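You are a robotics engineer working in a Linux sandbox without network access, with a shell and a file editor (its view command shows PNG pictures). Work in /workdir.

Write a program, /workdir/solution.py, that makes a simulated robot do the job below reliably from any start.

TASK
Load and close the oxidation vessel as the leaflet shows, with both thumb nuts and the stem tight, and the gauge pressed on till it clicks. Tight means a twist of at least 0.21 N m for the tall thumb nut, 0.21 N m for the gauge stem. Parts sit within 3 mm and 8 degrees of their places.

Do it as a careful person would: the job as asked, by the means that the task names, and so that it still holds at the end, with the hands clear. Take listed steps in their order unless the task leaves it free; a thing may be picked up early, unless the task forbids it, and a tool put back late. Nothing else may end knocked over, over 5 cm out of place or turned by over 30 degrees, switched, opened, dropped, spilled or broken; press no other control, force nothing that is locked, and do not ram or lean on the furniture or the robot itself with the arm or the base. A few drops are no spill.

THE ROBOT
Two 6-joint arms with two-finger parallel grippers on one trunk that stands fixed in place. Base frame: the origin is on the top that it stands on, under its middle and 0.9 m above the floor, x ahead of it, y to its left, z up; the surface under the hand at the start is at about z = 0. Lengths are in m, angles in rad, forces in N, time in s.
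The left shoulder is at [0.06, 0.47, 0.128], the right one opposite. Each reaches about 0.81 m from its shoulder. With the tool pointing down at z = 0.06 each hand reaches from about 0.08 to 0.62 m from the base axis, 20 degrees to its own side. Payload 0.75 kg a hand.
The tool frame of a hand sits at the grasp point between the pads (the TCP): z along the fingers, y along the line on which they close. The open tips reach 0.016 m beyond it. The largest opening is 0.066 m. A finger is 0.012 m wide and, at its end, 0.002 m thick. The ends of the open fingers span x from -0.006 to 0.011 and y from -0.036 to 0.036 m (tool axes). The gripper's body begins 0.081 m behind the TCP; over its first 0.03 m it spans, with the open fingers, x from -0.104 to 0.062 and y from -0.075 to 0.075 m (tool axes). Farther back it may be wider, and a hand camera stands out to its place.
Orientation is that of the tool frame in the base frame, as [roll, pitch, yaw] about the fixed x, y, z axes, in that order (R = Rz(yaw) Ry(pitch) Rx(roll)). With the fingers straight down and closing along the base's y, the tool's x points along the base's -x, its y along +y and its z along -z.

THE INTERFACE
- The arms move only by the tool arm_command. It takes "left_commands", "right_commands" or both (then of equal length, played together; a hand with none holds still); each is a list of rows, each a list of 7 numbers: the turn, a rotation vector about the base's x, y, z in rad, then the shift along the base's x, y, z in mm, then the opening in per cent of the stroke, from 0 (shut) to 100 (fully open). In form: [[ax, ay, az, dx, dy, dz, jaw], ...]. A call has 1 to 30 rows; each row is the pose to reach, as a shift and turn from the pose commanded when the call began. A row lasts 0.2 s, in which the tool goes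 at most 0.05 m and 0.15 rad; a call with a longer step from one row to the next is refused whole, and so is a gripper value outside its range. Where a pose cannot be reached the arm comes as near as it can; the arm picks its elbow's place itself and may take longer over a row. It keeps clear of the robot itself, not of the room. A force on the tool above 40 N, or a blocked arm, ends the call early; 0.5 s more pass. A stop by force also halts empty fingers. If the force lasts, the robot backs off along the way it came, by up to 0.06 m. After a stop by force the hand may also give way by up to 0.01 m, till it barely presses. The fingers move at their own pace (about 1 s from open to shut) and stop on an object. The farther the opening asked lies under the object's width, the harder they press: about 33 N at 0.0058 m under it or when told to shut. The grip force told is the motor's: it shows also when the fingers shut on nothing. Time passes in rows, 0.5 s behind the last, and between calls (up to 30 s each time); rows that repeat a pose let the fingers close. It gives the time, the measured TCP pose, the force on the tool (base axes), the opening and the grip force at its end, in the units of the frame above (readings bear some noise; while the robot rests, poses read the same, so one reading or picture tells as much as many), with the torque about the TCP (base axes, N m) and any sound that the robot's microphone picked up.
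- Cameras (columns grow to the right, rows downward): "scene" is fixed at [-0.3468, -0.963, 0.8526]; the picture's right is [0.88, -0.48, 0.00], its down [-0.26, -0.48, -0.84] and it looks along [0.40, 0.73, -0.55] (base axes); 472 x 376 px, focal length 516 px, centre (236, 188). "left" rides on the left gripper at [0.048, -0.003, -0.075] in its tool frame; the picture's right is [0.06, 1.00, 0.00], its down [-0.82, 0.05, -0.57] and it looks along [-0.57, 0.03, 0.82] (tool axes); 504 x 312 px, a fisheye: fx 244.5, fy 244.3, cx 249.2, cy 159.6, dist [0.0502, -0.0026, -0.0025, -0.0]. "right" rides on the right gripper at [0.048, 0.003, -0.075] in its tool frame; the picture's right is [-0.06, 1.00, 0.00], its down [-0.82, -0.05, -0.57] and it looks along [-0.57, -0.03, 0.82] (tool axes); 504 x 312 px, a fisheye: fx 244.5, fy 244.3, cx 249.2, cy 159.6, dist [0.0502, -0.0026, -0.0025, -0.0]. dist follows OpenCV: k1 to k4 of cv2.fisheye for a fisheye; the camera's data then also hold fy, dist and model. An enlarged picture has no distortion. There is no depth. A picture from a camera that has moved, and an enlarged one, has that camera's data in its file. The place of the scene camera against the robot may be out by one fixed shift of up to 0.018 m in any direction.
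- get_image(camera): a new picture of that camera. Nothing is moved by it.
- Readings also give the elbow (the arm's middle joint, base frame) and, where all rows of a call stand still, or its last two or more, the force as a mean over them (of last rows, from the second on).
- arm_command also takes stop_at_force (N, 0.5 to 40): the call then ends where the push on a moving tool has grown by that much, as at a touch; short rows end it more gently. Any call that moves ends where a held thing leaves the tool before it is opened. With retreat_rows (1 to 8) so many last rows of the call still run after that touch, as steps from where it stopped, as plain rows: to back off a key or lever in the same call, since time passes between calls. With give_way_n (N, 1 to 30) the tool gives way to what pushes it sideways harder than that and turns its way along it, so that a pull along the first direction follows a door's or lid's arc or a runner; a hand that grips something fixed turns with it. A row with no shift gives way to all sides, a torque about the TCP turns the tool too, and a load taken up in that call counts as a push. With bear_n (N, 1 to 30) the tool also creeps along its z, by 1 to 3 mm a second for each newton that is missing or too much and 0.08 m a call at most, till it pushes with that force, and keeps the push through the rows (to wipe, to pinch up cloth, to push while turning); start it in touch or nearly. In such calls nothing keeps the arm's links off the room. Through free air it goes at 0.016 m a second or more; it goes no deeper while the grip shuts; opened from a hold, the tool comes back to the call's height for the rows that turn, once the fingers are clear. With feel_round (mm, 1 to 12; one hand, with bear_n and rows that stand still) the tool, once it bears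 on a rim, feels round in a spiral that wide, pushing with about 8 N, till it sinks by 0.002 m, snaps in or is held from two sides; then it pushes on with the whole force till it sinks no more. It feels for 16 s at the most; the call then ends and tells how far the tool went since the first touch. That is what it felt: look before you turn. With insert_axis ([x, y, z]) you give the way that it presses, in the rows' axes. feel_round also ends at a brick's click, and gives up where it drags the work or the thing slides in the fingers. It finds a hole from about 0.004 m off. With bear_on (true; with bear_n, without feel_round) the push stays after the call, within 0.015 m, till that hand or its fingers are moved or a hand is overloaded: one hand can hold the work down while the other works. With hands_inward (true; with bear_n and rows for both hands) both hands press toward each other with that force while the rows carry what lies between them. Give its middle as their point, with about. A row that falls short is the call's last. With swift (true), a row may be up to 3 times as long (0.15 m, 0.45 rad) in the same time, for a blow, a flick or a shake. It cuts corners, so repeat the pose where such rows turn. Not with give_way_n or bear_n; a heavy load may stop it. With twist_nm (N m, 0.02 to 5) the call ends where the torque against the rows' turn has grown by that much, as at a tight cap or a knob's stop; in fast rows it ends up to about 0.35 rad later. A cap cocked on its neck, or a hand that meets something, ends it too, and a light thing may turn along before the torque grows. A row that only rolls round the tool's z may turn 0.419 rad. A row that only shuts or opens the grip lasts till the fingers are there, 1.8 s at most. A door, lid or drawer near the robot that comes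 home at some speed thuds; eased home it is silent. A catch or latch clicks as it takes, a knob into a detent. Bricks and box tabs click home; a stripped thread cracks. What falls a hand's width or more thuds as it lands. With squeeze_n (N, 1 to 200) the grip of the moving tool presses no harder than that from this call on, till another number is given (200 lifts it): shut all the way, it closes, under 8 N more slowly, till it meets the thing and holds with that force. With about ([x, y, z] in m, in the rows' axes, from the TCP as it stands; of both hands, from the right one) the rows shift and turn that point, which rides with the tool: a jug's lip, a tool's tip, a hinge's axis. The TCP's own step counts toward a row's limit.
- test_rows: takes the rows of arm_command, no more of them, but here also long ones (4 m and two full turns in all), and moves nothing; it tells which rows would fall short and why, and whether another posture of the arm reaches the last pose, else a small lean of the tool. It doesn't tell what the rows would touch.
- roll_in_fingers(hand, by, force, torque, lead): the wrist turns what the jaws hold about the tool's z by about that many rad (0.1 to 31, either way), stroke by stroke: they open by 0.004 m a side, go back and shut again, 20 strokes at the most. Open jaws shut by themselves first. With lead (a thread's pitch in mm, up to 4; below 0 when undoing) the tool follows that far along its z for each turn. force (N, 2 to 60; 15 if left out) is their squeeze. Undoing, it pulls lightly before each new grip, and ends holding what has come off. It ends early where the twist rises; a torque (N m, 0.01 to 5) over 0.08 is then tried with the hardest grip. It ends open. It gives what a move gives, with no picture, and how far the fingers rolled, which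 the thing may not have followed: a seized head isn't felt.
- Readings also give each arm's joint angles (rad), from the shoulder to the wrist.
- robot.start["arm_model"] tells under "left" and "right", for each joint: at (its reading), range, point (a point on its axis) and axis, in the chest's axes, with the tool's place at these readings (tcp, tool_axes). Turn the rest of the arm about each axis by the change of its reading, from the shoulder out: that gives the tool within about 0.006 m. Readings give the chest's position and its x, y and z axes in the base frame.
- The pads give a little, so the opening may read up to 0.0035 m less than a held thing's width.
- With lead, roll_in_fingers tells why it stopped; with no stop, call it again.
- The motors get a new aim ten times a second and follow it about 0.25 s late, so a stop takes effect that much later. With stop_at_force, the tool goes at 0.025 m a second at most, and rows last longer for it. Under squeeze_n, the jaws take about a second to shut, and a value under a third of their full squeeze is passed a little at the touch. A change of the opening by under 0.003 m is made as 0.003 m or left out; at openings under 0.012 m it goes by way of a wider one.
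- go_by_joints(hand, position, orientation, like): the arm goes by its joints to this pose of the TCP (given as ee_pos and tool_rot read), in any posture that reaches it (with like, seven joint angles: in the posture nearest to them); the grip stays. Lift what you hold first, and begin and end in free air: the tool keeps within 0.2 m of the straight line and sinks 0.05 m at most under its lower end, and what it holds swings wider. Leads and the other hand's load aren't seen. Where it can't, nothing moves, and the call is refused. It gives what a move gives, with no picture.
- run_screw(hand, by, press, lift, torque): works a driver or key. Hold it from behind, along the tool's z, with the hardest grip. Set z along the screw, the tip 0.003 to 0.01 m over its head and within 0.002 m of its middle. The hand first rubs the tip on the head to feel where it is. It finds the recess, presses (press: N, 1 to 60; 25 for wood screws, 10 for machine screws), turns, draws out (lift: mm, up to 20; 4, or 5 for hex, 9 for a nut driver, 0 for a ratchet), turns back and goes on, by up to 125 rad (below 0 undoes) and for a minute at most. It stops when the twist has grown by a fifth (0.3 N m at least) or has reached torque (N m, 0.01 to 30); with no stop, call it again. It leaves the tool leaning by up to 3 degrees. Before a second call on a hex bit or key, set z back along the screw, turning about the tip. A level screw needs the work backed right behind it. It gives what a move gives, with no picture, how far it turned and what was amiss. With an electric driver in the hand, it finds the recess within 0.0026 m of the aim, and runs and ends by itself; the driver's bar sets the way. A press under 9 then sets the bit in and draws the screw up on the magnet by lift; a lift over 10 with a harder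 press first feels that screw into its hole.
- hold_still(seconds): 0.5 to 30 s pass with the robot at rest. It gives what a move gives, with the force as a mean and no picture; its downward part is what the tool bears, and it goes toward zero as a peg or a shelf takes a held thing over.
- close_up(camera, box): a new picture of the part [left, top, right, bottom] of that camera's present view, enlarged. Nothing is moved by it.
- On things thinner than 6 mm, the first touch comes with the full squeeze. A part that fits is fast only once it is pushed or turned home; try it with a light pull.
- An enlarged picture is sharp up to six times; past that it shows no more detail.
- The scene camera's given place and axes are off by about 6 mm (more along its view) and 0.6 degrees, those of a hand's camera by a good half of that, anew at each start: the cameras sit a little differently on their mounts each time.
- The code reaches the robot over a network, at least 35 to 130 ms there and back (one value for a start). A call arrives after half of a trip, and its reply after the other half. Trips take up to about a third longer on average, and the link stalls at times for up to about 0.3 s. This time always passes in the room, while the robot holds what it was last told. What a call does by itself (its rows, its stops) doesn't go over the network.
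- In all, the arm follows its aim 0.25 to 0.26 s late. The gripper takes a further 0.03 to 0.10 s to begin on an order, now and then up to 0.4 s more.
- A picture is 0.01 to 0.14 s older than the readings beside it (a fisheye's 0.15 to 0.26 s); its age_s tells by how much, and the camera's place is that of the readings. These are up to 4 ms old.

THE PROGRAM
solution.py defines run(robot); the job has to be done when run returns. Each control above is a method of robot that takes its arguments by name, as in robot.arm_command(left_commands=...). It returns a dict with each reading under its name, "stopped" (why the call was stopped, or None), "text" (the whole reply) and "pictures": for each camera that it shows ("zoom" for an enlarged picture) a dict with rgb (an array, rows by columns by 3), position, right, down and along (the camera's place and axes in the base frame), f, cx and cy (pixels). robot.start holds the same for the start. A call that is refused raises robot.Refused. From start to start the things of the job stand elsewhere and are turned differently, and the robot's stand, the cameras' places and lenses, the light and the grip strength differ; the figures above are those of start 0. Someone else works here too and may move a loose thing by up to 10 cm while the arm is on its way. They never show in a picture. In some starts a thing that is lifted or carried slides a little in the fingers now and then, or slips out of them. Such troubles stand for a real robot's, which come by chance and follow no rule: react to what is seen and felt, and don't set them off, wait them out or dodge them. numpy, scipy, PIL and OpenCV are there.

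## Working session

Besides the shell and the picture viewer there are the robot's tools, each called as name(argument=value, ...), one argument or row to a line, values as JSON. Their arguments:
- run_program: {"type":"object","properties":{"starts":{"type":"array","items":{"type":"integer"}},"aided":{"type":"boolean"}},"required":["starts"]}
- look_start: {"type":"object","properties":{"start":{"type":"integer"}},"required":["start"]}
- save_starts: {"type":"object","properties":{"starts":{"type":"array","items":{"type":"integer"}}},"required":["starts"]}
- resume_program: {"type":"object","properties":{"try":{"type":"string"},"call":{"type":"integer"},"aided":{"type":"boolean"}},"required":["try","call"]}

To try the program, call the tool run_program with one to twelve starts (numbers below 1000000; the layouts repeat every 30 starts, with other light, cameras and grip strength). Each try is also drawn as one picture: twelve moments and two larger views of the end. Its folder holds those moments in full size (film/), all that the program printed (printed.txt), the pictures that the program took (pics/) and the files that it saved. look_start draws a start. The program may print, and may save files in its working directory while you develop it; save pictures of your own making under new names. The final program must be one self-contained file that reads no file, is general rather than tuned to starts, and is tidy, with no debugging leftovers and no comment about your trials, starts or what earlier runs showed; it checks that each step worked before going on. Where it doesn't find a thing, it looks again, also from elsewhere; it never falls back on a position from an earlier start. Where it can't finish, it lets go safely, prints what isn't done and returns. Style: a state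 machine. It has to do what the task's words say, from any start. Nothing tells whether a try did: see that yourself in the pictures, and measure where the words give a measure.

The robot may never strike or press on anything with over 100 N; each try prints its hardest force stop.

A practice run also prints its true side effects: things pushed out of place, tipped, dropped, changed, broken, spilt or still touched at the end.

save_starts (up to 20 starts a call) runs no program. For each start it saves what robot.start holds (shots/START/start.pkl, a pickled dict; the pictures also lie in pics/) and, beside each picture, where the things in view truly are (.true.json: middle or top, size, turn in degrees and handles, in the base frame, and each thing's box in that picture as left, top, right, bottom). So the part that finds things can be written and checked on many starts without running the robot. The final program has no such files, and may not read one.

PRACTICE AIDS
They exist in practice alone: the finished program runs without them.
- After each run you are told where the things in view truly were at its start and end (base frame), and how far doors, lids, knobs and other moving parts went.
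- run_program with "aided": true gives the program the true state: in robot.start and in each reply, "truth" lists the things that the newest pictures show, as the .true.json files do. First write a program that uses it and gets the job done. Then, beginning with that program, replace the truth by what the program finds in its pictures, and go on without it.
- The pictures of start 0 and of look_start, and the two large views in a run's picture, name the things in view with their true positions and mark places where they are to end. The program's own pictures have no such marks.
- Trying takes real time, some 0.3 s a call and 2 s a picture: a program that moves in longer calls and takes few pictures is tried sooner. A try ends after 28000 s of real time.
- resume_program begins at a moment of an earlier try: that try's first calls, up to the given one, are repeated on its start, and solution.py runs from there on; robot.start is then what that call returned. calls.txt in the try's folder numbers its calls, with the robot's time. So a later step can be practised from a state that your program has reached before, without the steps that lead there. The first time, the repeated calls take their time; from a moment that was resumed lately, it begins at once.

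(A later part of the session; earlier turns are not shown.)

```bash
cd /workdir; ls -R runs/003_start0 | head -60; cut -c1-400 runs/003_start0/printed.txt | head -60; cat runs/003_start0/calls.txt | cut -c1-300
```

```text
runs/003_start0:
a.png
calls.txt
film
film.png
pics
printed.txt
s0.png
s1.png
solution.py
z0.png
z1.png
z2.png
z3.png
z4.png

runs/003_start0/film:
00_0s.png
01_0s.png
02_0s.png
03_5s.png
04_5s.png
05_5s.png
06_5s.png
07_5s.png
08_5s.png
09_6s.png
10_6s.png
11_6s.png

runs/003_start0/pics:
000_left.json
000_left.png
000_right.json
000_right.png
000_scene.json
000_scene.png
004_right.json
004_right.png
005_zoom.json
005_zoom.png
006_zoom.json
006_zoom.png
007_zoom.json
007_zoom.png
008_zoom.json
008_zoom.png
009_zoom.json
009_zoom.png
010_zoom.json
010_zoom.png
011_zoom.json
011_zoom.png
['Refused', 'start']
dict_keys(['stopped', 'text', 'clock', 'left_ee_pos', 'left_tool_rot', 'left_wrist_force', 'left_moment', 'left_grip_width', 'left_grip_force', 'left_joint angles', 'left_elbow', 'right_ee_pos', 'right_tool_rot', 'right_wrist_force', 'right_moment', 'right_grip_width', 'right_grip_force', 'right_joint angles', 'right_elbow', 'chest position', 'chest axes', 'truth', 'pictures', 'arm_model'])
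[{'name': 'glass liner', 'centre': [0.368, -0.113, 0.042], 'size': [0.046, 0.046, 0.084], 'yaw': 10.0, 'tilt': 0, 'foot_top_z': [0.0, 0.084]}, {'name': 'copper coil', 'centre': [0.3, 0.113, 0.037], 'size': [0.038, 0.038, 0.074], 'yaw': -103.0, 'tilt': 0, 'foot_top_z': [0.0, 0.074]}, {'name': 'white liner cover', 'centre': [0.444, 0.242, 0.009], 'size': [0.046, 0.046, 0.017], 'yaw': -85.0, 'tilt': 
clock: 2.6
left_ee_pos: [0.3099, 0.1698, 0.2582]
left_tool_rot: [3.128, -0.014, 3.138]
left_wrist_force: [-0.3, 1.2, -0.6]
left_moment: [0.0, -0.05, 0.06]
left_grip_width: 0.0661
left_grip_force: 0.1
left_joint angles: [0.876, 0.127, 0.0, 1.309, 0.003, 1.726, 0.873]
left_elbow: [0.1222, 0.3951, 0.4182]
right_ee_pos: [0.3357, -0.1617, 0.3368]
right_tool_rot: [-3.122, 0.179, -3.126]
right_wrist_force: [4.6, 5.4, 4.3]
right_moment: [0.01, 0.03, -0.05]
right_grip_width: 0.0661
right_grip_force: 0.1
right_joint angles: [0.915, 0.208, 0.0, 0.939, -0.161, 1.894, 0.841]
right_elbow: [0.133, -0.3751, 0.4089]
right joints allow a turn about the tool's z of: [2.094, -3.84]
chest position: [-0.0001, 0.0, 0.128]
chest axes: [[1.0, 0.0, 0.0], [0.0, 1.0, 0.0], [0.0, 0.0, 1.0]]
dict_keys(['stopped', 'text', 'clock', 'left_ee_pos', 'left_tool_rot', 'left_wrist_force', 'left_moment', 'left_grip_width', 'left_grip_force', 'left_joint angles', 'left_elbow', 'right_ee_pos', 'right_tool_rot', 'right_wrist_force', 'right_moment', 'right_grip_width', 'right_grip_force', 'right_joint angles', 'right_elbow', "right joints allow a turn about the tool's z of", 'chest position', 'che
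dict_keys([])
clock: 5.2
left_ee_pos: [0.3099, 0.1698, 0.2583]
left_tool_rot: [3.128, -0.014, 3.138]
left_wrist_force: [-1.0, 1.1, -0.7]
left_moment: [-0.01, -0.06, 0.01]
left_grip_width: 0.0661
left_grip_force: 0.1
left_joint angles: [0.874, 0.127, 0.0, 1.309, 0.003, 1.726, 0.873]
left_elbow: [0.1222, 0.3951, 0.4182]
right_ee_pos: [0.3366, -0.1646, 0.3373]
right_tool_rot: [-3.076, 1.176, -3.075]
right_wrist_force: [1.4, 3.9, 1.4]
right_moment: [-0.03, 0.04, -0.01]
right_grip_width: 0.0661
right_grip_force: 0.0
right_joint angles: [1.278, -0.127, 0.0, 1.763, -1.178, 1.283, 1.491]
right_elbow: [0.0661, -0.4499, 0.433]
right joints allow a turn about the tool's z of: [1.571, -4.538]
chest position: [-0.0001, 0.0, 0.128]
chest axes: [[1.0, 0.0, 0.0], [0.0, 1.0, 0.0], [0.0, 0.0, 1.0]]
taken
a {'position': array([ 0.2498, -0.1626,  0.3211]), 'right': array([0.0177, 0.9994, 0.0305]), 'down': array([-0.2193, -0.0259,  0.9753]), 'along': array([ 0.9755, -0.024 ,  0.2187]), 'f': 244.5, 'cx': 249.2, 'cy': 159.6, 'fy': 244.3, 'dist': array([ 0.0502, -0.0026, -0.0025, -0.    ]), 'model': 'fisheye', 'age_s': 0.203, 'rgb': (312, 504, 3)}
z0 {'position': array([ 0.2499, -0.1626,  0.3212]), 'right': array([0.0176, 0.9994, 0.0303]), 'down': array([-0.2201, -0.0257,  0.9751]), 'along': array([ 0.9753, -0.0239,  0.2195]), 'f': 313.4, 'cx': 250.1, 'cy': 367.1, 'age_s': 0.19, 'rgb': (504, 504, 3)}
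z1 {'position': array([ 0.25  , -0.1627,  0.3216]), 'right': array([0.0195, 0.9994, 0.0307]), 'down': array([-0.2223, -0.0256,  0.9747]), 'along': array([ 0.9748, -0.0258,  0.2216]), 'f': 628.3, 'cx': 501.6, 'cy': 607.9, 'age_s': 0.21, 'rgb': (504, 504, 3)}
z2 {'position': array([ 0.2498, -0.1629,  0.3218]), 'right': array([0.0214, 0.9993, 0.0302]), 'down': array([-0.224 , -0.0246,  0.9743]), 'along': array([ 0.9744, -0.0276,  0.2234]), 'f': 625.1, 'cx': -2.4, 'cy': 606.9, 'age_s': 0.216, 'rgb': (504, 504, 3)}
z3 {'position': array([ 0.2498, -0.163 ,  0.3218]), 'right': array([0.0217, 0.9993, 0.0299]), 'down': array([-0.2243, -0.0243,  0.9742]), 'along': array([ 0.9743, -0.0279,  0.2237]), 'f': 715.8, 'cx': 501.2, 'cy': 320.3, 'age_s': 0.213, 'rgb': (504, 504, 3)}
z4 {'position': array([ 0.2498, -0.163 ,  0.3218]), 'right': array([0.0218, 0.9993, 0.0299]), 'down': array([-0.2244, -0.0242,  0.9742]), 'along': array([ 0.9743, -0.0279,  0.2237]), 'f': 712.7, 'cx': -2.4, 'cy': 320.2, 'age_s': 0.209, 'rgb': (504, 504, 3)}
2.91 times; it has an f, cx and cy of its own
s0 {'position': array([-0.3468, -0.963 ,  0.8526]), 'right': array([ 0.8764, -0.4816,  0.    ]), 'down': array([-0.264 , -0.4804, -0.8364]), 'along': array([ 0.4028,  0.733 , -0.5481]), 'f': 1022.2, 'cx': 5.0, 'cy': 174.1, 'age_s': 0.101, 'rgb': (376, 472, 3)}
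s1 {'position': array([-0.3468, -0.963 ,  0.8526]), 'right': array([ 0.8764, -0.4816,  0.    ]), 'down': array([-0.264 , -0.4804, -0.8364]), 'along': array([ 0.4028,  0.733 , -0.5481]), 'f': 3236.9, 'cx': 85.6, 'cy': -12.5, 'age_s': 0.108, 'rgb': (376, 472, 3)}
1 2.6 s arm_command
2 5.2 s arm_command
3 5.3 s get_image
4 5.4 s close_up
5 5.5 s close_up
6 5.7 s close_up
7 5.8 s close_up
8 6.0 s close_up
9 6.1 s close_up
10 6.2 s close_up
```

View /workdir/runs/003_start0/film.png

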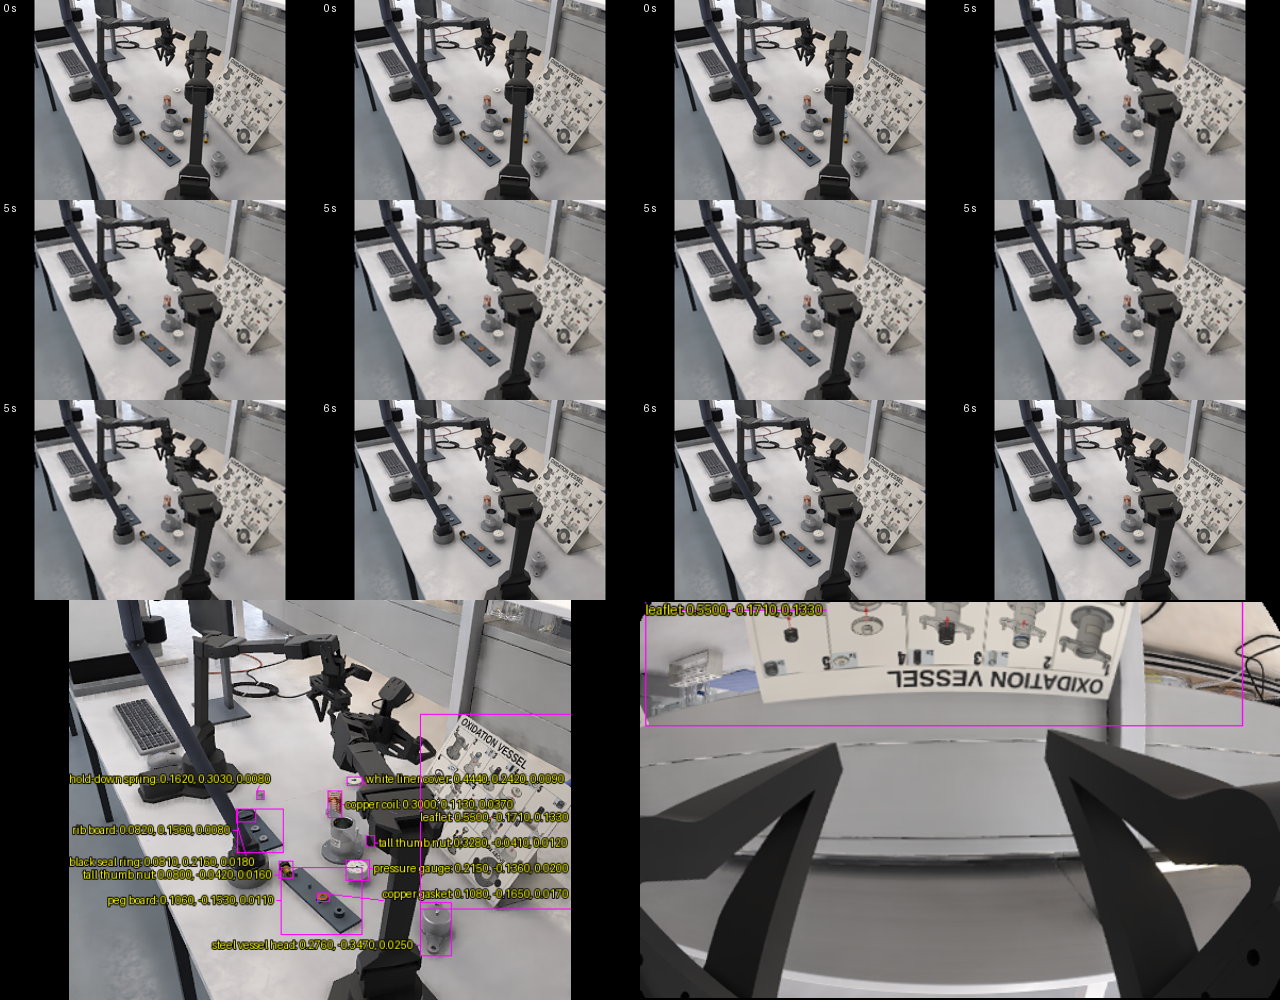

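```bash
cd /workdir; cat > solution.py <<'EOF'
import numpy as np, cv2
def save(n,p):
    cv2.imwrite(n+'.png',p['rgb'][::-1,::-1,::-1])
def run(robot):
    n=10
    rows=[[0,-0.2*(i+1)/n,0,-10*(i+1)/n,-100*(i+1)/n,20*(i+1)/n,100] for i in range(n)]
    r=robot.arm_command(right_commands=rows)
    rows=[[0,-0.55*(i+1)/n,0,0*(i+1)/n,0,0*(i+1)/n,100] for i in range(n)]
    r=robot.arm_command(right_commands=rows)
    robot.hold_still(seconds=1)
    r=robot.get_image(camera='right'); save('a',r['pictures']['right'])
    j=0
    for y in [0,75]:
        for x in [90,170,250,330]:
            r=robot.close_up(camera='right',box=[x,y,x+90,y+90]); save('z%d'%j,r['pictures']['zoom']); j+=1
EOF
```

```text
(no output)
```

run_program(
  starts=[0],
)

```text
start 0: the program ran to its end; ended at 8 s after 12 calls; force stops 0; side effects: none; picture: runs/004_start0/film.png
truly, at the start (base frame, m): glass liner middle [0.368, -0.113, 0.042], turned 10.0 degrees; copper coil middle [0.3, 0.113, 0.037], turned -103.0 degrees; white liner cover middle [0.444, 0.242, 0.009], turned -85.0 degrees; hold-down spring middle [0.162, 0.303, 0.008], turned -74.0 degrees; black seal ring middle [0.081, 0.216, 0.018], turned -89.0 degrees; steel vessel head middle [0.276, -0.347, 0.025], turned 48.0 degrees; copper gasket middle [0.108, -0.165, 0.017], turned -81.0 degrees; tall thumb nut middle [0.08, -0.042, 0.016], turned 87.0 degrees; tall thumb nut middle [0.328, -0.041, 0.012], turned -37.0 degrees; gauge stem middle [0.327, -0.196, 0.012], turned -126.0 degrees; pressure gauge middle [0.215, -0.136, 0.02], turned 123.0 degrees; leaflet middle [0.55, -0.171, 0.133], turned -99.0 degrees; rib board middle [0.082, 0.156, 0.008], turned -89.0 degrees; peg board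 middle [0.106, -0.153, 0.011], turned -81.0 degrees
truly, at the end (base frame, m): glass liner middle [0.368, -0.113, 0.042], turned 10.0 degrees; copper coil middle [0.3, 0.113, 0.037], turned -103.0 degrees; white liner cover middle [0.444, 0.242, 0.009], turned -85.0 degrees; hold-down spring middle [0.162, 0.303, 0.008], turned -74.0 degrees; black seal ring middle [0.081, 0.216, 0.018], turned -89.0 degrees; steel vessel head middle [0.276, -0.347, 0.025], turned 48.0 degrees; copper gasket middle [0.108, -0.165, 0.017], turned -81.0 degrees; tall thumb nut middle [0.08, -0.042, 0.016], turned 87.0 degrees; tall thumb nut middle [0.328, -0.041, 0.012], turned -37.0 degrees; gauge stem middle [0.327, -0.196, 0.012], turned -126.0 degrees; pressure gauge middle [0.215, -0.136, 0.02], turned 123.0 degrees; leaflet middle [0.55, -0.171, 0.133], turned -99.0 degrees; rib board middle [0.082, 0.156, 0.008], turned -89.0 degrees; peg board middle [0.106, -0.153, 0.011], turned -81.0 degrees
```

View /workdir/runs/004_start0/a.png

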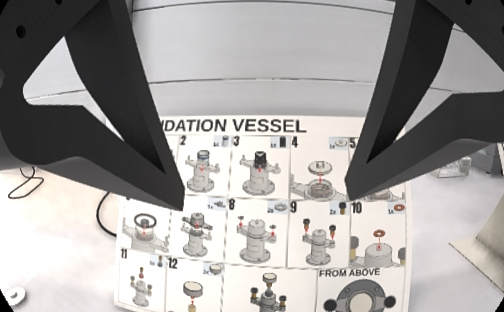

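```bash
cd /workdir; python3 -c "
import cv2,numpy as np
ims=[cv2.imread(f'runs/004_start0/z{i}.png') for i in range(8)]
cv2.imwrite('view/l1.png',np.hstack([ims[7],ims[6],ims[5]]))
cv2.imwrite('view/l2.png',np.hstack([ims[3],ims[2],ims[1],ims[0]]))
"
```

```text
(no output)
```

View /workdir/view/l1.png

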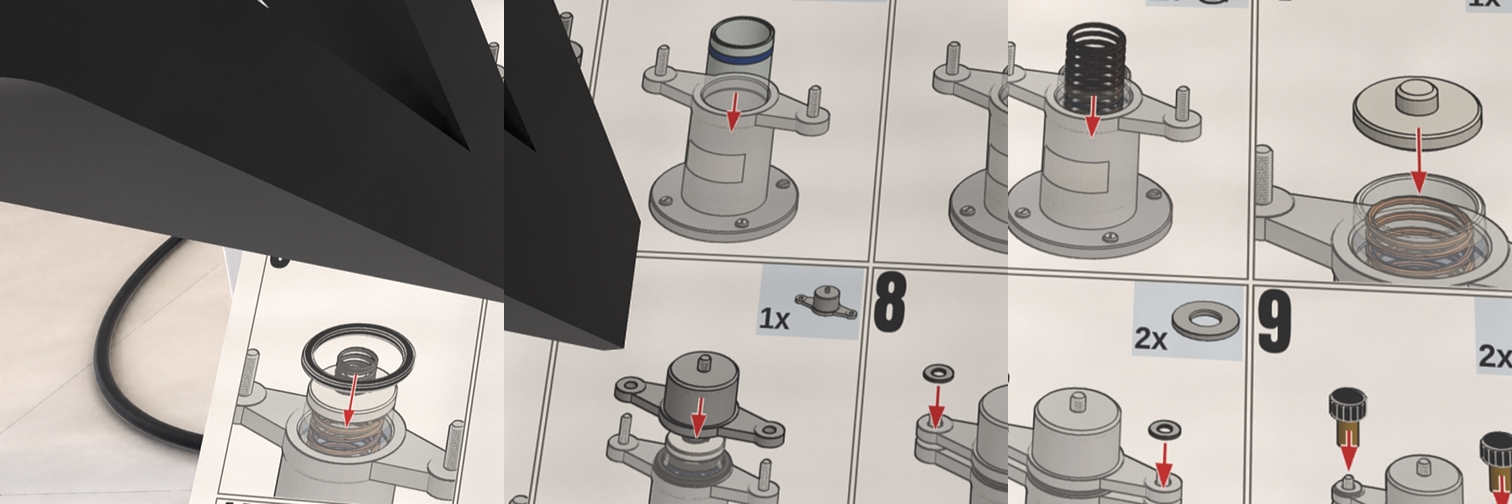

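View /workdir/view/l2.png

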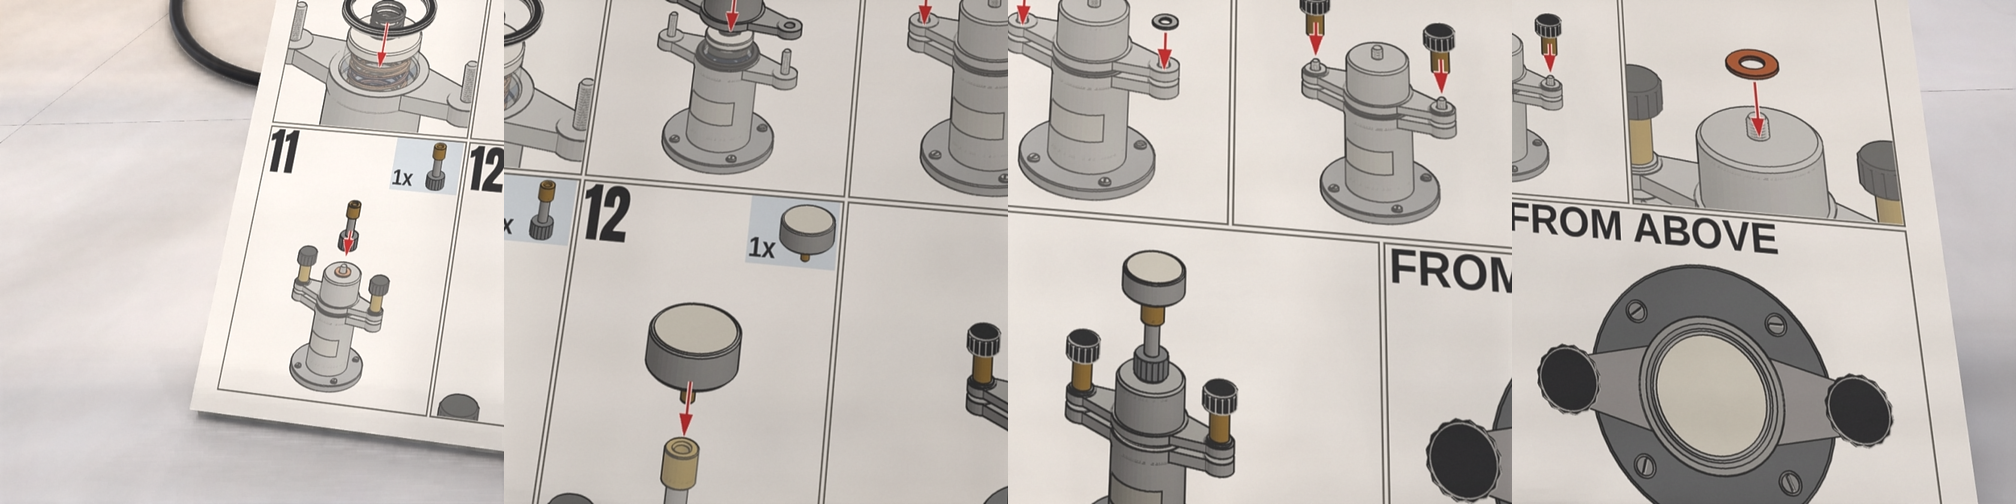

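```bash
mkdir -p /workdir/dev /workdir/notes; cd /workdir
cat > dev/base.py <<'EOF'
import numpy as np, cv2, pickle, time
from scipy.spatial.transform import Rotation as Rot
np.set_printoptions(precision=4,suppress=True,linewidth=200)
LOG=[]
def rpy(v): return Rot.from_euler('xyz',v).as_matrix()
def down(yaw=0.,tilt=0.):
    return Rot.from_euler('z',yaw).as_matrix()@np.diag([-1.,1,-1])@Rot.from_euler('y',tilt).as_matrix()
class Arm:
    def __init__(s,robot,side):
        s.robot=robot; s.side=side; s.take(robot.start); s.jaw=100
    def take(s,r):
        if s.side+'_ee_pos' in r:
            s.r=r; s.p=np.array(r[s.side+'_ee_pos']); s.R=rpy(r[s.side+'_tool_rot']); s.f=np.array(r[s.side+'_wrist_force']); s.w=r[s.side+'_grip_width']; s.q=np.array(r[s.side+'_joint angles'])
        return r
    def rel(s,d,rv=(0,0,0),step=0.03,hold=0,jaw=None,**k):
        if jaw is not None: s.jaw=jaw
        d=np.array(d,float); rv=np.array(rv,float)
        n=int(max(1,np.ceil(np.linalg.norm(d)/step),np.ceil(np.linalg.norm(rv)/0.14)))
        rows=[[*(rv*(i+1)/n),*(d*1000*(i+1)/n),s.jaw] for i in range(n)]
        rows+= [rows[-1]]*hold
        return s.take(s.robot.arm_command(**{s.side+'_commands':[[float(x) for x in r] for r in rows]},**k))
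    def go(s,p,R=None,it=2,**k):
        R=s.R if R is None else R
        for i in range(it):
            r=s.rel(np.array(p)-s.p,Rot.from_matrix(R@s.R.T).as_rotvec(),**k)
            if r['stopped']: print('stopped',r['stopped']); break
        return r
    def pic(s,name,box=None,cam=None):
        cam=cam or s.side
        r=s.robot.get_image(camera=cam) if box is None else s.robot.close_up(camera=cam,box=box)
        s.take(r)
        p=r['pictures'][cam if box is None else 'zoom']
        cv2.imwrite(name+'.png',p['rgb'][:,:,::-1])
        pickle.dump(dict(pic=p,r={k:v for k,v in s.r.items() if k!='pictures'},side=s.side,truth=r.get('truth'),box=box),open(name+'.pkl','wb'))
        return p
def truth(r,name): return [t for t in r['truth'] if t['name']==name]
EOF
python3 -c "
import pickle,numpy as np
s=pickle.load(open('shots/0/start.pkl','rb'));p=s['pictures']['scene']
for u,v,z in [(257,236,0.004),(257,209,0.075),(168,260,0)]:
    d=p['along']+p['right']*(u-p['cx'])/p['f']+p['down']*(v-p['cy'])/p['f']
    print(p['position']+d*(z-p['position'][2])/d[2])
"
```

```text
[ 0.21443018 -0.0561689   0.004     ]
[ 0.22453668 -0.03607984  0.075     ]
[-0.02533639 -0.02735372  0.        ]
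```

```bash
cd /workdir; cat dev/base.py > solution.py; cat >> solution.py <<'EOF'
def run(robot):
    L=Arm(robot,'left'); A=Arm(robot,'right')
    L.go([0.25,0.33,0.28],down())
    A.go([0.20,-0.04,0.20],down())
    print(A.p,A.r['right_tool_rot'])
    A.pic('v0'); 
    A.go([0.15,-0.04,0.16],down())
    A.pic('v1'); A.pic('v1z',[150,0,350,200])
    # small step response
    for ax in range(3):
        for sg in (1,-1):
            out=[]
            p0=A.p.copy()
            for i in range(8):
                d=np.zeros(3); d[ax]=0.001*sg
                A.rel(d); out.append((A.p-p0)*1000)
            print('axis',ax,sg,' '.join('(%.1f %.1f %.1f)'%tuple(o) for o in out), A.f)
    for k in range(4):
        robot.hold_still(seconds=1); r=A.take(robot.hold_still(seconds=1)); print(A.p,A.f)
    A.go([0.15,-0.04,0.15],down(0,0.5)); print(A.p,A.r['right_tool_rot'])
    A.pic('v2'); A.pic('v2z',[150,0,350,200])
    A.go([0.20,-0.04,0.16],down(0,-0.6)); print(A.p,A.r['right_tool_rot'])
    A.pic('v3'); A.pic('v3z',[150,0,350,200])
    A.go([0.20,-0.04,0.2],down(0,0),jaw=0,hold=5); A.pic('v4'); print(A.r['text'])
EOF
```

```text
(no output)
```

run_program(
  starts=[0],
  aided=true,
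)

```text
start 0: the program ran to its end; ended at 71 s after 76 calls; force stops 0; side effects: none; picture: runs/005_start0/film.png
truly, at the start (base frame, m): glass liner middle [0.368, -0.113, 0.042], turned 10.0 degrees; copper coil middle [0.3, 0.113, 0.037], turned -103.0 degrees; white liner cover middle [0.444, 0.242, 0.009], turned -85.0 degrees; hold-down spring middle [0.162, 0.303, 0.008], turned -74.0 degrees; black seal ring middle [0.081, 0.216, 0.018], turned -89.0 degrees; steel vessel head middle [0.276, -0.347, 0.025], turned 48.0 degrees; copper gasket middle [0.108, -0.165, 0.017], turned -81.0 degrees; tall thumb nut middle [0.08, -0.042, 0.016], turned 87.0 degrees; tall thumb nut middle [0.328, -0.041, 0.012], turned -37.0 degrees; gauge stem middle [0.327, -0.196, 0.012], turned -126.0 degrees; pressure gauge middle [0.215, -0.136, 0.02], turned 123.0 degrees; leaflet middle [0.55, -0.171, 0.133], turned -99.0 degrees; rib board middle [0.082, 0.156, 0.008], turned -89.0 degrees; peg board middle [0.106, -0.153, 0.011], turned -81.0 degrees
truly, at the end (base frame, m): glass liner middle [0.368, -0.113, 0.042], turned 10.0 degrees; copper coil middle [0.3, 0.113, 0.037], turned -103.0 degrees; white liner cover middle [0.444, 0.242, 0.009], turned -85.0 degrees; hold-down spring middle [0.162, 0.303, 0.008], turned -74.0 degrees; black seal ring middle [0.081, 0.216, 0.018], turned -89.0 degrees; steel vessel head middle [0.276, -0.347, 0.025], turned 48.0 degrees; steel washer middle [0.082, 0.146, 0.017], turned -89.0 degrees; steel washer middle [0.083, 0.096, 0.017], turned -89.0 degrees; copper gasket middle [0.108, -0.165, 0.017], turned -81.0 degrees; tall thumb nut middle [0.08, -0.042, 0.016], turned 87.0 degrees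; tall thumb nut middle [0.328, -0.041, 0.012], turned -37.0 degrees; gauge stem middle [0.327, -0.196, 0.012], turned -126.0 degrees; pressure gauge middle [0.215, -0.136, 0.02], turned 123.0 degrees; peg board middle [0.106, -0.153, 0.011], turned -81.0 degrees; rib board middle [0.082, 0.156, 0.008], turned -89.0 degrees; leaflet middle [0.55, -0.171, 0.133], turned -99.0 degrees
[ 0.1992 -0.0408  0.1981] [-3.133, 0.004, -3.137]
axis 0 1 (-0.1 -0.2 -0.1) (-0.2 -0.3 -0.1) (-0.3 -0.4 -0.1) (-0.3 -0.4 0.0) (-0.4 -1.2 0.0) (-0.4 -1.3 0.0) (0.5 -1.8 0.4) (1.5 -2.0 0.4) [-0.8  0.2 -1. ]
axis 0 -1 (0.0 -0.1 0.2) (0.1 -0.1 0.3) (0.1 -0.1 0.3) (0.0 -0.1 0.4) (0.0 -0.2 0.5) (-0.9 0.2 0.6) (-2.1 0.2 0.5) (-2.2 0.2 0.6) [ 1.6  1.7 -0.1]
axis 1 1 (-0.7 0.2 -0.1) (-1.0 0.1 0.0) (-1.0 0.3 0.2) (-0.9 1.0 2.0) (-0.7 1.8 2.8) (-0.7 2.4 3.4) (-0.6 3.4 3.8) (-0.4 3.9 4.1) [-0.7 -4.1 -2. ]
axis 1 -1 (-0.1 0.2 0.0) (-0.1 0.5 0.1) (0.1 1.2 -0.2) (-0.1 1.0 -0.7) (-0.4 -0.5 -2.9) (-0.5 -1.0 -3.5) (-0.9 -2.1 -5.1) (-1.0 -2.8 -5.5) [0.9 5.7 0.9]
axis 2 1 (0.0 -0.1 0.0) (-0.3 -0.4 0.0) (-0.4 -1.5 0.2) (-0.6 -2.0 0.4) (-0.6 -2.3 0.6) (-0.6 -2.5 0.9) (-1.0 -3.3 1.4) (-1.0 -2.5 4.1) [-0.3 -1.3 -2.8]
axis 2 -1 (0.1 0.4 0.2) (0.4 1.2 0.5) (0.5 1.5 0.6) (0.5 2.2 0.8) (0.8 2.5 -0.2) (0.8 2.4 -0.2) (0.8 2.5 -0.7) (0.6 3.0 -1.5) [0.8 4.3 0.7]
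[ 0.1482 -0.0413  0.1625] [0.9 3.9 1. ]
[ 0.1481 -0.0416  0.1626] [ 0.   2.2 -0.1]
[ 0.148  -0.0419  0.1625] [-0.1  2.3  1.6]
[ 0.1479 -0.0421  0.1625] [1.1 2.5 0.1]
[ 0.1469 -0.0398  0.15  ] [-3.142, -0.513, -3.136]
[ 0.2016 -0.0397  0.1574] [-3.127, 0.602, -3.129]
clock: 70.6
left_ee_pos: [0.2485, 0.3327, 0.2791]
left_tool_rot: [3.14, 0.002, -3.138]
left_wrist_force: [0.5, 0.4, -0.5]
left_mean force: [0.11, 0.02, -0.14]
left_moment: [0.0, -0.01, 0.0]
left_grip_width: 0.0661
left_grip_force: 0.1
left_joint angles: [0.632, -0.401, 0.0, 1.799, -0.002, 1.744, 0.635]
left_elbow: [0.01, 0.507, 0.4269]
right_ee_pos: [0.1985, -0.0401, 0.1999]
right_tool_rot: [-3.14, -0.003, -3.134]
right_wrist_force: [-2.8, -5.1, -2.4]
right_mean force: [-2.37, -5.09, -2.24]
right_moment: [0.06, -0.02, -0.05]
right_grip_width: 0.0
right_grip_force: 25.1
right_joint angles: [1.258, 0.325, 0.0, 1.223, 0.003, 1.595, 1.25]
right_elbow: [0.107, -0.325, 0.393]
right joints allow a turn about the tool's z of: [1.745, -4.189]
chest position: [-0.0001, 0.0, 0.128]
chest axes: [[1.0, 0.0, 0.0], [0.0, 1.0, 0.0], [0.0, 0.0, 1.0]]
```

```bash
cd /workdir; cat > dev/mont.py <<'EOF'
import cv2,numpy as np,sys
def mont(files,out,cols=3,h=None,w=None):
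    ims=[cv2.imread(f) if isinstance(f,str) else f for f in files]
    if w: ims=[cv2.resize(i,(w,int(i.shape[0]*w/i.shape[1])),interpolation=cv2.INTER_AREA) for i in ims]
    rows=[]
    W=max(i.shape[1] for i in ims)
    for k in range(0,len(ims),cols):
        r=ims[k:k+cols]; H=max(i.shape[0] for i in r)
        row=np.zeros((H,W*cols,3),np.uint8)
        for j,i in enumerate(r): row[:i.shape[0],j*W:j*W+i.shape[1]]=i
        rows.append(row)
    cv2.imwrite(out,np.vstack(rows))
if __name__=='__main__':
    mont(sys.argv[3:],'/workdir/view/m.png',int(sys.argv[1]),w=int(sys.argv[2]) or None)
EOF
cd runs/005_start0; python3 ../../dev/mont.py 3 0 v0.png v1.png v4.png v1z.png v2z.png v3z.png
```

```text
(no output)
```

View /workdir/view/m.png

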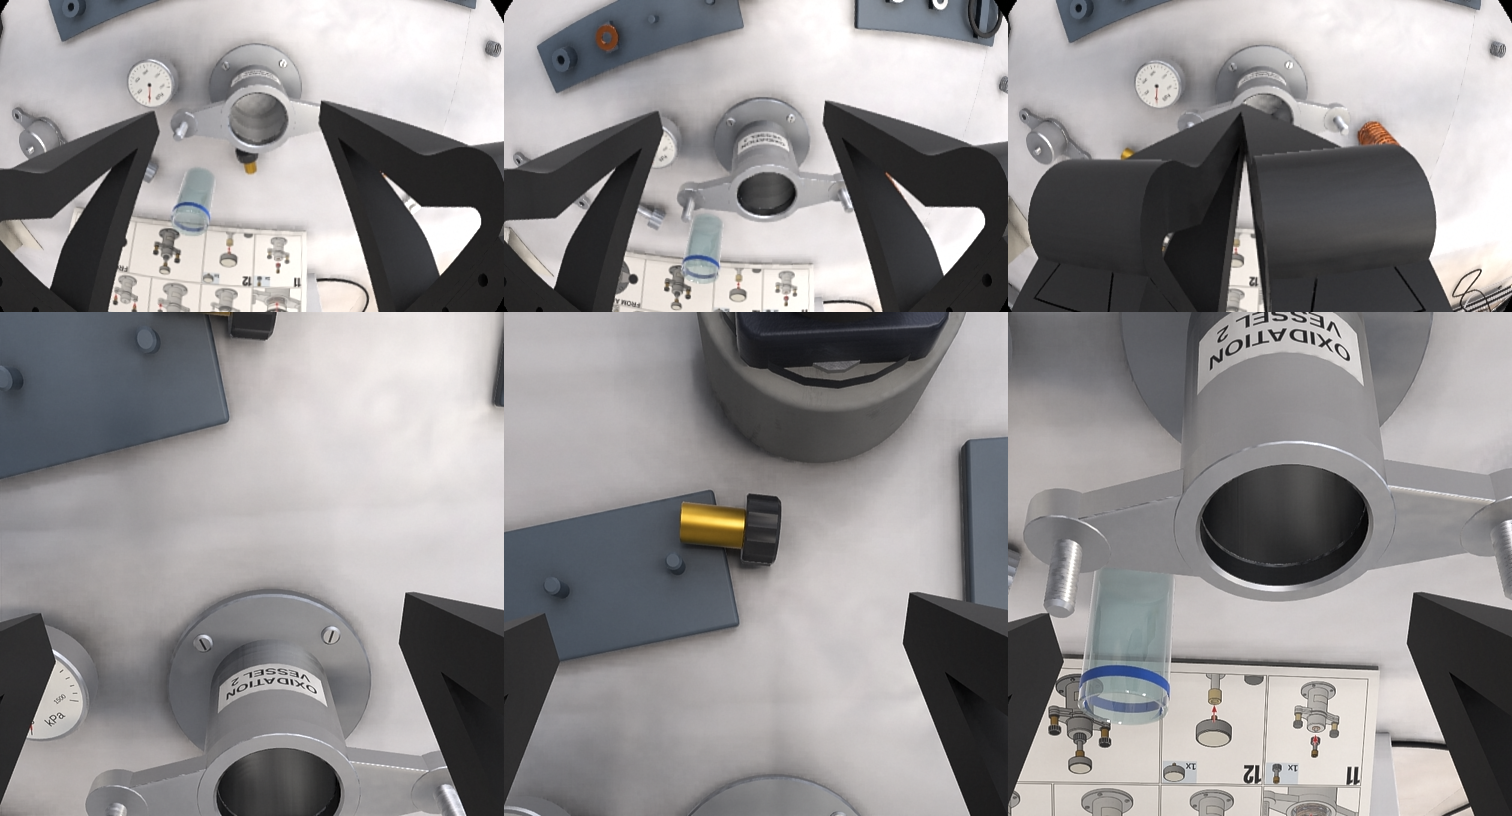

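```bash
cd /workdir; cat > dev/kin.py <<'EOF'
class Kin:
    def __init__(s,m,chest=(0,0,0.128)):
        k=[0,1,3,4,5,6]
        s.q0=np.array(m['at'])[k]; s.rng=np.array(m['range'])[k]
        s.pt=np.array(m['point'])[k]+chest; s.ax=np.array(m['axis'])[k]; s.ax/=np.linalg.norm(s.ax,axis=1)[:,None]
        s.p0=np.array(m['tcp'])+chest; s.R0=Rot.from_matrix(np.array(m['tool_axes']).T).as_matrix()
    def fk(s,q,jac=False):
        R=np.eye(3); t=np.zeros(3); A=[];P=[]
        Rs=Rot.from_rotvec(s.ax*(np.asarray(q)-s.q0)[:,None]).as_matrix()
        for i in range(6):
            A.append(R@s.ax[i]); P.append(R@s.pt[i]+t)
            t=t+R@(s.pt[i]-Rs[i]@s.pt[i]); R=R@Rs[i]
        p=R@s.p0+t
        if not jac: return p,R@s.R0
        A=np.array(A);P=np.array(P)
        return p,R@s.R0,np.vstack([np.cross(A,p-P).T,A.T])
    def ik(s,p,R,q):
        q=np.array(q,float)
        for i in range(40):
            a,B,J=s.fk(q,True)
            e=np.r_[p-a,Rot.from_matrix(R@B.T).as_rotvec()]
            if np.abs(e).max()<1e-7: break
            dq=np.linalg.solve(J.T@J+1e-6*np.eye(6),J.T@e); q+=dq/max(1,np.abs(dq).max()/0.4)
        return q
EOF
cat dev/base.py dev/kin.py > solution.py; cat >> solution.py <<'EOF'
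def run(robot):
    L=Arm(robot,'left'); A=Arm(robot,'right'); K=Kin(robot.start['arm_model']['right'])
    L.go([0.25,0.33,0.28],down())
    C=[A.p.copy(),A.R.copy()]
    log=[]
    def rows(poses,tag):
        rr=[[*Rot.from_matrix(R@C[1].T).as_rotvec(),*((p-C[0])*1000),100] for p,R in poses]
        r=A.take(robot.arm_command(right_commands=[[float(x) for x in a] for a in rr]))
        C[0],C[1]=poses[-1]
        log.append(dict(tag=tag,cp=C[0],cR=C[1],p=A.p,R=A.R,q=A.q,f=A.f,m=r['right_moment'],t=r['clock']))
    p1=np.array([0.25,-0.04,0.19]);R1=down()
    p0,R0=C; rv=Rot.from_matrix(R1@R0.T).as_rotvec()
    rows([(p0+(p1-p0)*s,Rot.from_rotvec(rv*s).as_matrix()@R0) for s in np.linspace(0,1,9)[1:]],'go')
    for i in range(6): rows([tuple(C)]*3,'hold')
    q1=K.ik(p1,R1,A.q[[0,1,3,4,5,6]])
    for j in range(6):
        st=[0.003,0.003,0.003,0.006,0.006,0.006][j]
        for k in list(range(1,9))+list(range(7,-9,-1))+list(range(-7,1)):
            q=q1.copy(); q[j]+=k*st
            rows([K.fk(q)],'j%d'%j)
    rng=np.random.default_rng(0)
    for i in range(12):
        qt=K.ik(p1+rng.uniform(-.01,.01,3),R1,q1)
        amp=np.array([.02,.02,.02,.04,.04,.04])
        n=[8,14][i%2]
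        rows([K.fk(qt+amp*(-1)**k*(1-k/n)) for k in range(n+1)],'dith%d'%n)
        rows([tuple(C)]*3,'hold')
    pickle.dump((robot.start['arm_model'],log),open('log.pkl','wb'))
EOF
```

```text
(no output)
```

run_program(
  starts=[0],
)

```text
start 0: the program crashed; ended at 172 s after 202 calls; force stops 0; side effects: none; picture: runs/006_start0/film.png
truly, at the start (base frame, m): glass liner middle [0.368, -0.113, 0.042], turned 10.0 degrees; copper coil middle [0.3, 0.113, 0.037], turned -103.0 degrees; white liner cover middle [0.444, 0.242, 0.009], turned -85.0 degrees; hold-down spring middle [0.162, 0.303, 0.008], turned -74.0 degrees; black seal ring middle [0.081, 0.216, 0.018], turned -89.0 degrees; steel vessel head middle [0.276, -0.347, 0.025], turned 48.0 degrees; copper gasket middle [0.108, -0.165, 0.017], turned -81.0 degrees; tall thumb nut middle [0.08, -0.042, 0.016], turned 87.0 degrees; tall thumb nut middle [0.328, -0.041, 0.012], turned -37.0 degrees; gauge stem middle [0.327, -0.196, 0.012], turned -126.0 degrees; pressure gauge middle [0.215, -0.136, 0.02], turned 123.0 degrees; leaflet middle [0.55, -0.171, 0.133], turned -99.0 degrees; rib board middle [0.082, 0.156, 0.008], turned -89.0 degrees; peg board middle [0.106, -0.153, 0.011], turned -81.0 degrees
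truly, at the end (base frame, m): glass liner middle [0.368, -0.113, 0.042], turned 10.0 degrees; copper coil middle [0.3, 0.113, 0.037], turned -103.0 degrees; white liner cover middle [0.444, 0.242, 0.009], turned -85.0 degrees; hold-down spring middle [0.162, 0.303, 0.008], turned -74.0 degrees; black seal ring middle [0.081, 0.216, 0.018], turned -89.0 degrees; steel vessel head middle [0.276, -0.347, 0.025], turned 48.0 degrees; steel washer middle [0.082, 0.146, 0.017], turned -89.0 degrees; steel washer middle [0.083, 0.096, 0.017], turned -89.0 degrees; copper gasket middle [0.108, -0.165, 0.017], turned -81.0 degrees; tall thumb nut middle [0.08, -0.042, 0.016], turned 87.0 degrees; tall thumb nut middle [0.328, -0.041, 0.012], turned -37.0 degrees; gauge stem middle [0.327, -0.196, 0.012], turned -126.0 degrees; pressure gauge middle [0.215, -0.136, 0.02], turned 123.0 degrees; peg board middle [0.106, -0.153, 0.011], turned -81.0 degrees; rib board middle [0.082, 0.156, 0.008], turned -89.0 degrees; leaflet middle [0.55, -0.171, 0.133], turned -99.0 degrees
Traceback (most recent call last):
  File "solution.py", line 86, in run
    rows([K.fk(qt+amp*(-1)**k*(1-k/n)) for k in range(n+1)],'dith%d'%n)
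    ~~~~^^^^^^^^^^^^^^^^^^^^^^^^^^^^^^^^^^^^^^^^^^^^^^^^^^^^^^^^^^^^^^^
  File "solution.py", line 68, in rows
    r=A.take(robot.arm_command(right_commands=[[float(x) for x in a] for a in rr]))
             ~~~~~~~~~~~~~~~~~^^^^^^^^^^^^^^^^^^^^^^^^^^^^^^^^^^^^^^^^^^^^^^^^^^^^
Refused: row 2 steps farther than a row can; nothing moved
```

```bash
cd /workdir; sed -i 's/amp=np.array(\[.02,.02,.02,.04,.04,.04\])/amp=np.array([.012,.012,.012,.025,.025,.025])/' solution.py
```

```text
(no output)
```

run_program(
  starts=[0],
)

```text
start 0: the program ran to its end; ended at 223 s after 225 calls; force stops 0; side effects: none; picture: runs/007_start0/film.png
truly, at the start (base frame, m): glass liner middle [0.368, -0.113, 0.042], turned 10.0 degrees; copper coil middle [0.3, 0.113, 0.037], turned -103.0 degrees; white liner cover middle [0.444, 0.242, 0.009], turned -85.0 degrees; hold-down spring middle [0.162, 0.303, 0.008], turned -74.0 degrees; black seal ring middle [0.081, 0.216, 0.018], turned -89.0 degrees; steel vessel head middle [0.276, -0.347, 0.025], turned 48.0 degrees; copper gasket middle [0.108, -0.165, 0.017], turned -81.0 degrees; tall thumb nut middle [0.08, -0.042, 0.016], turned 87.0 degrees; tall thumb nut middle [0.328, -0.041, 0.012], turned -37.0 degrees; gauge stem middle [0.327, -0.196, 0.012], turned -126.0 degrees; pressure gauge middle [0.215, -0.136, 0.02], turned 123.0 degrees; leaflet middle [0.55, -0.171, 0.133], turned -99.0 degrees; rib board middle [0.082, 0.156, 0.008], turned -89.0 degrees; peg board middle [0.106, -0.153, 0.011], turned -81.0 degrees
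truly, at the end (base frame, m): glass liner middle [0.368, -0.113, 0.042], turned 10.0 degrees; copper coil middle [0.3, 0.113, 0.037], turned -103.0 degrees; white liner cover middle [0.444, 0.242, 0.009], turned -85.0 degrees; hold-down spring middle [0.162, 0.303, 0.008], turned -74.0 degrees; black seal ring middle [0.081, 0.216, 0.018], turned -89.0 degrees; steel vessel head middle [0.276, -0.347, 0.025], turned 48.0 degrees; steel washer middle [0.082, 0.146, 0.017], turned -89.0 degrees; steel washer middle [0.083, 0.096, 0.017], turned -89.0 degrees; copper gasket middle [0.108, -0.165, 0.017], turned -81.0 degrees; tall thumb nut middle [0.08, -0.042, 0.016], turned 87.0 degrees; tall thumb nut middle [0.328, -0.041, 0.012], turned -37.0 degrees; gauge stem middle [0.327, -0.196, 0.012], turned -126.0 degrees; pressure gauge middle [0.215, -0.136, 0.02], turned 123.0 degrees; peg board middle [0.106, -0.153, 0.011], turned -81.0 degrees; rib board middle [0.082, 0.156, 0.008], turned -89.0 degrees; leaflet middle [0.55, -0.171, 0.133], turned -99.0 degrees
```

```bash
cd /workdir; cat > dev/a1.py <<'EOF'
exec(open('/workdir/dev/base.py').read()); exec(open('/workdir/dev/kin.py').read())
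import sys
m,log=pickle.load(open(sys.argv[1],'rb'))
K=Kin(m['right'])
last=None
for l in log:
    q=l['q'][[0,1,3,4,5,6]]
    l['qm']=K.ik(l['p'],l['R'],q); l['qc']=K.ik(l['cp'],l['cR'],q); l['dq']=l['qm']-q
print('ik-read',np.mean([l['dq'] for l in log],0),np.std([l['dq'] for l in log],0))
for l in log[:7]: print(l['tag'],np.round((l['qm']-l['qc'])*1000,1),np.round((l['p']-l['cp'])*1000,1),l['f'])
q1=log[0]['qc']
for j in range(6):
    S=[l for l in log if l['tag']=='j%d'%j]
    print('j',j,' '.join('%.0f:%.1f'%((l['qc'][j]-q1[j])*1000,(l['qm'][j]-q1[j])*1000) for l in S))
for i,l in enumerate(log):
    if l['tag'].startswith('dith'):
        h=log[i+1]
        print(l['tag'],np.round((l['qm']-l['qc'])*1000,1),np.round((l['p']-l['cp'])*1000,1),np.round((h['p']-h['cp'])*1000,1))
EOF
python3 dev/a1.py runs/007_start0/log.pkl
```

```text
ik-read [ 0.0003  0.0003 -0.0002 -0.0003 -0.     -0.0001] [0.0006 0.0008 0.0011 0.0008 0.001  0.0011]
go [-3.   6.5  9.1 -0.7 -4.4 -3.4] [ 1.2 -1.1 -5.8] [3.2 5.5 1.9]
hold [-2.9  5.1 11.3 -0.6 -5.2 -1.3] [ 1.  -1.4 -5.8] [2.2 5.9 0.9]
hold [-2.8  4.6 12.2 -0.6 -5.5 -1.2] [ 0.9 -1.5 -5.8] [3.3 5.7 1.5]
hold [-2.7  4.1 12.7 -0.6 -5.4 -1.1] [ 0.8 -1.6 -5.7] [2.6 5.9 1.5]
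hold [-3.5  3.5 13.3 -0.6 -5.4 -2. ] [ 1.1 -1.9 -5.6] [2.1 5.3 0.8]
hold [-3.3  3.3 13.5 -0.7 -5.5 -3.7] [ 1.  -1.9 -5.6] [2.9 5.1 0.9]
hold [-3.2  2.8 14.  -0.7 -5.5 -3.6] [ 0.9 -2.  -5.5] [2.6 5.3 0.8]
j 0 3:-3.0 6:2.8 9:5.4 12:7.9 15:13.2 18:15.9 21:21.2 24:24.2 21:24.5 18:24.3 15:23.7 12:23.3 9:18.6 6:18.1 3:16.6 0:13.1 -3:8.2 -6:2.0 -9:1.6 -12:-3.3 -15:-5.0 -18:-6.3 -21:-9.5 -24:-13.2 -21:-13.4 -18:-13.5 -15:-13.7 -12:-13.7 -9:-12.7 -6:-9.3 -3:-5.8 -0:-3.7
j 1 3:-2.4 6:-3.5 9:-3.1 12:-3.7 15:-2.6 18:0.3 21:2.3 24:6.4 21:6.4 18:6.9 15:6.0 12:7.5 9:7.9 6:7.7 3:6.8 -0:4.5 -3:4.9 -6:2.1 -9:-3.1 -12:-5.7 -15:-7.2 -18:-16.2 -21:-16.6 -24:-15.4 -21:-15.9 -18:-16.6 -15:-17.8 -12:-16.9 -9:-17.5 -6:-18.1 -3:-16.9 -0:-17.0
j 2 3:13.9 6:11.2 9:14.4 12:23.0 15:22.2 18:27.1 21:30.3 24:30.7 21:30.3 18:29.7 15:30.6 12:20.3 9:22.0 6:20.1 3:9.9 0:6.9 -3:7.7 -6:8.4 -9:7.1 -12:7.3 -15:7.1 -18:-1.2 -21:-0.8 -24:-2.6 -21:-0.4 -18:-0.4 -15:-2.4 -12:3.7 -9:1.2 -6:6.9 -3:9.2 0:7.8
j 3 6:-2.2 12:3.4 18:7.6 24:13.4 30:19.9 36:25.1 42:32.5 48:36.2 42:37.3 36:35.4 30:26.1 24:26.5 18:16.3 12:6.8 6:5.4 -0:-2.6 -6:-11.6 -12:-11.6 -18:-21.5 -24:-21.9 -30:-31.7 -36:-39.4 -42:-40.3 -48:-50.1 -42:-50.1 -36:-43.9 -30:-38.5 -24:-33.5 -18:-29.9 -12:-22.8 -6:-15.2 -0:-9.8
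j 4 6:0.2 12:9.1 18:16.4 24:16.1 30:20.6 36:26.4 42:31.7 48:38.1 42:42.4 36:34.9 30:29.6 24:26.1 18:25.2 12:6.7 6:7.3 -0:-2.9 -6:-3.3 -12:-13.8 -18:-23.6 -24:-24.7 -30:-31.7 -36:-42.2 -42:-47.0 -48:-54.2 -42:-49.8 -36:-47.6 -30:-40.3 -24:-30.4 -18:-22.4 -12:-15.8 -6:-15.2 -0:-6.6
j 5 6:6.6 12:9.5 18:13.3 24:19.1 30:30.6 36:34.8 42:39.5 48:44.0 42:44.7 36:44.7 30:42.2 24:42.2 18:33.1 12:24.0 6:24.1 0:9.5 -6:10.3 -12:-3.1 -18:-3.1 -24:-14.3 -30:-14.3 -36:-25.6 -42:-25.5 -48:-35.7 -42:-35.9 -36:-35.9 -30:-36.7 -24:-25.2 -18:-23.6 -12:-13.7 -6:-11.6 0:-3.2
dith8 [ 5.5  1.3 10.  -4.5 -6.1  4. ] [-1.8  0.  -3.6] [-1.8 -0.1 -3.6]
dith14 [  2.  -10.9  12.1  -5.1  -7.1   2.1] [-0.5 -1.5  1.5] [-0.5 -1.5  1.5]
dith8 [  3.7 -13.1  12.9  -5.8  -4.1   1.9] [-1.5 -2.   2.3] [-1.5 -2.   2.2]
dith14 [  5.6 -10.6  14.8  -4.2  -2.1   4.9] [-2.9 -2.   0.6] [-2.9 -2.   0.6]
dith8 [ 1.7 -2.4 12.3 -4.6 -4.8  3.2] [-0.5 -1.5 -2.6] [-0.5 -1.5 -2.5]
dith14 [  2.8 -11.2  12.1  -6.9  -7.7   2. ] [-0.5 -1.4  1.7] [-0.6 -1.5  1.6]
dith8 [ 4.8 -1.  17.5 -7.2 -4.8  5.4] [-1.8 -2.2 -4.8] [-1.8 -2.1 -4.6]
dith14 [ 2.1 -8.8  6.3 -8.1 -1.5  5.4] [ 0.  -1.6  2.3] [-0.1 -1.6  2.2]
dith8 [ 7.7 -4.2  8.1 -7.6  1.1  8.9] [-2.7 -1.  -0.4] [-2.6 -1.  -0.4]
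dith14 [  5.5 -12.8  14.   -5.2  -1.8   8.9] [-2.7 -2.1  1.9] [-2.7 -2.1  1.9]
dith8 [ 5.3  4.9  6.7 -8.1 -5.8  7. ] [-0.8  0.4 -4.3] [-0.8  0.3 -4.2]
dith14 [ 5.4 -6.8 21.8 -6.2 -8.3  5.8] [-2.4 -2.2 -3.3] [-2.4 -2.2 -3.1]
```

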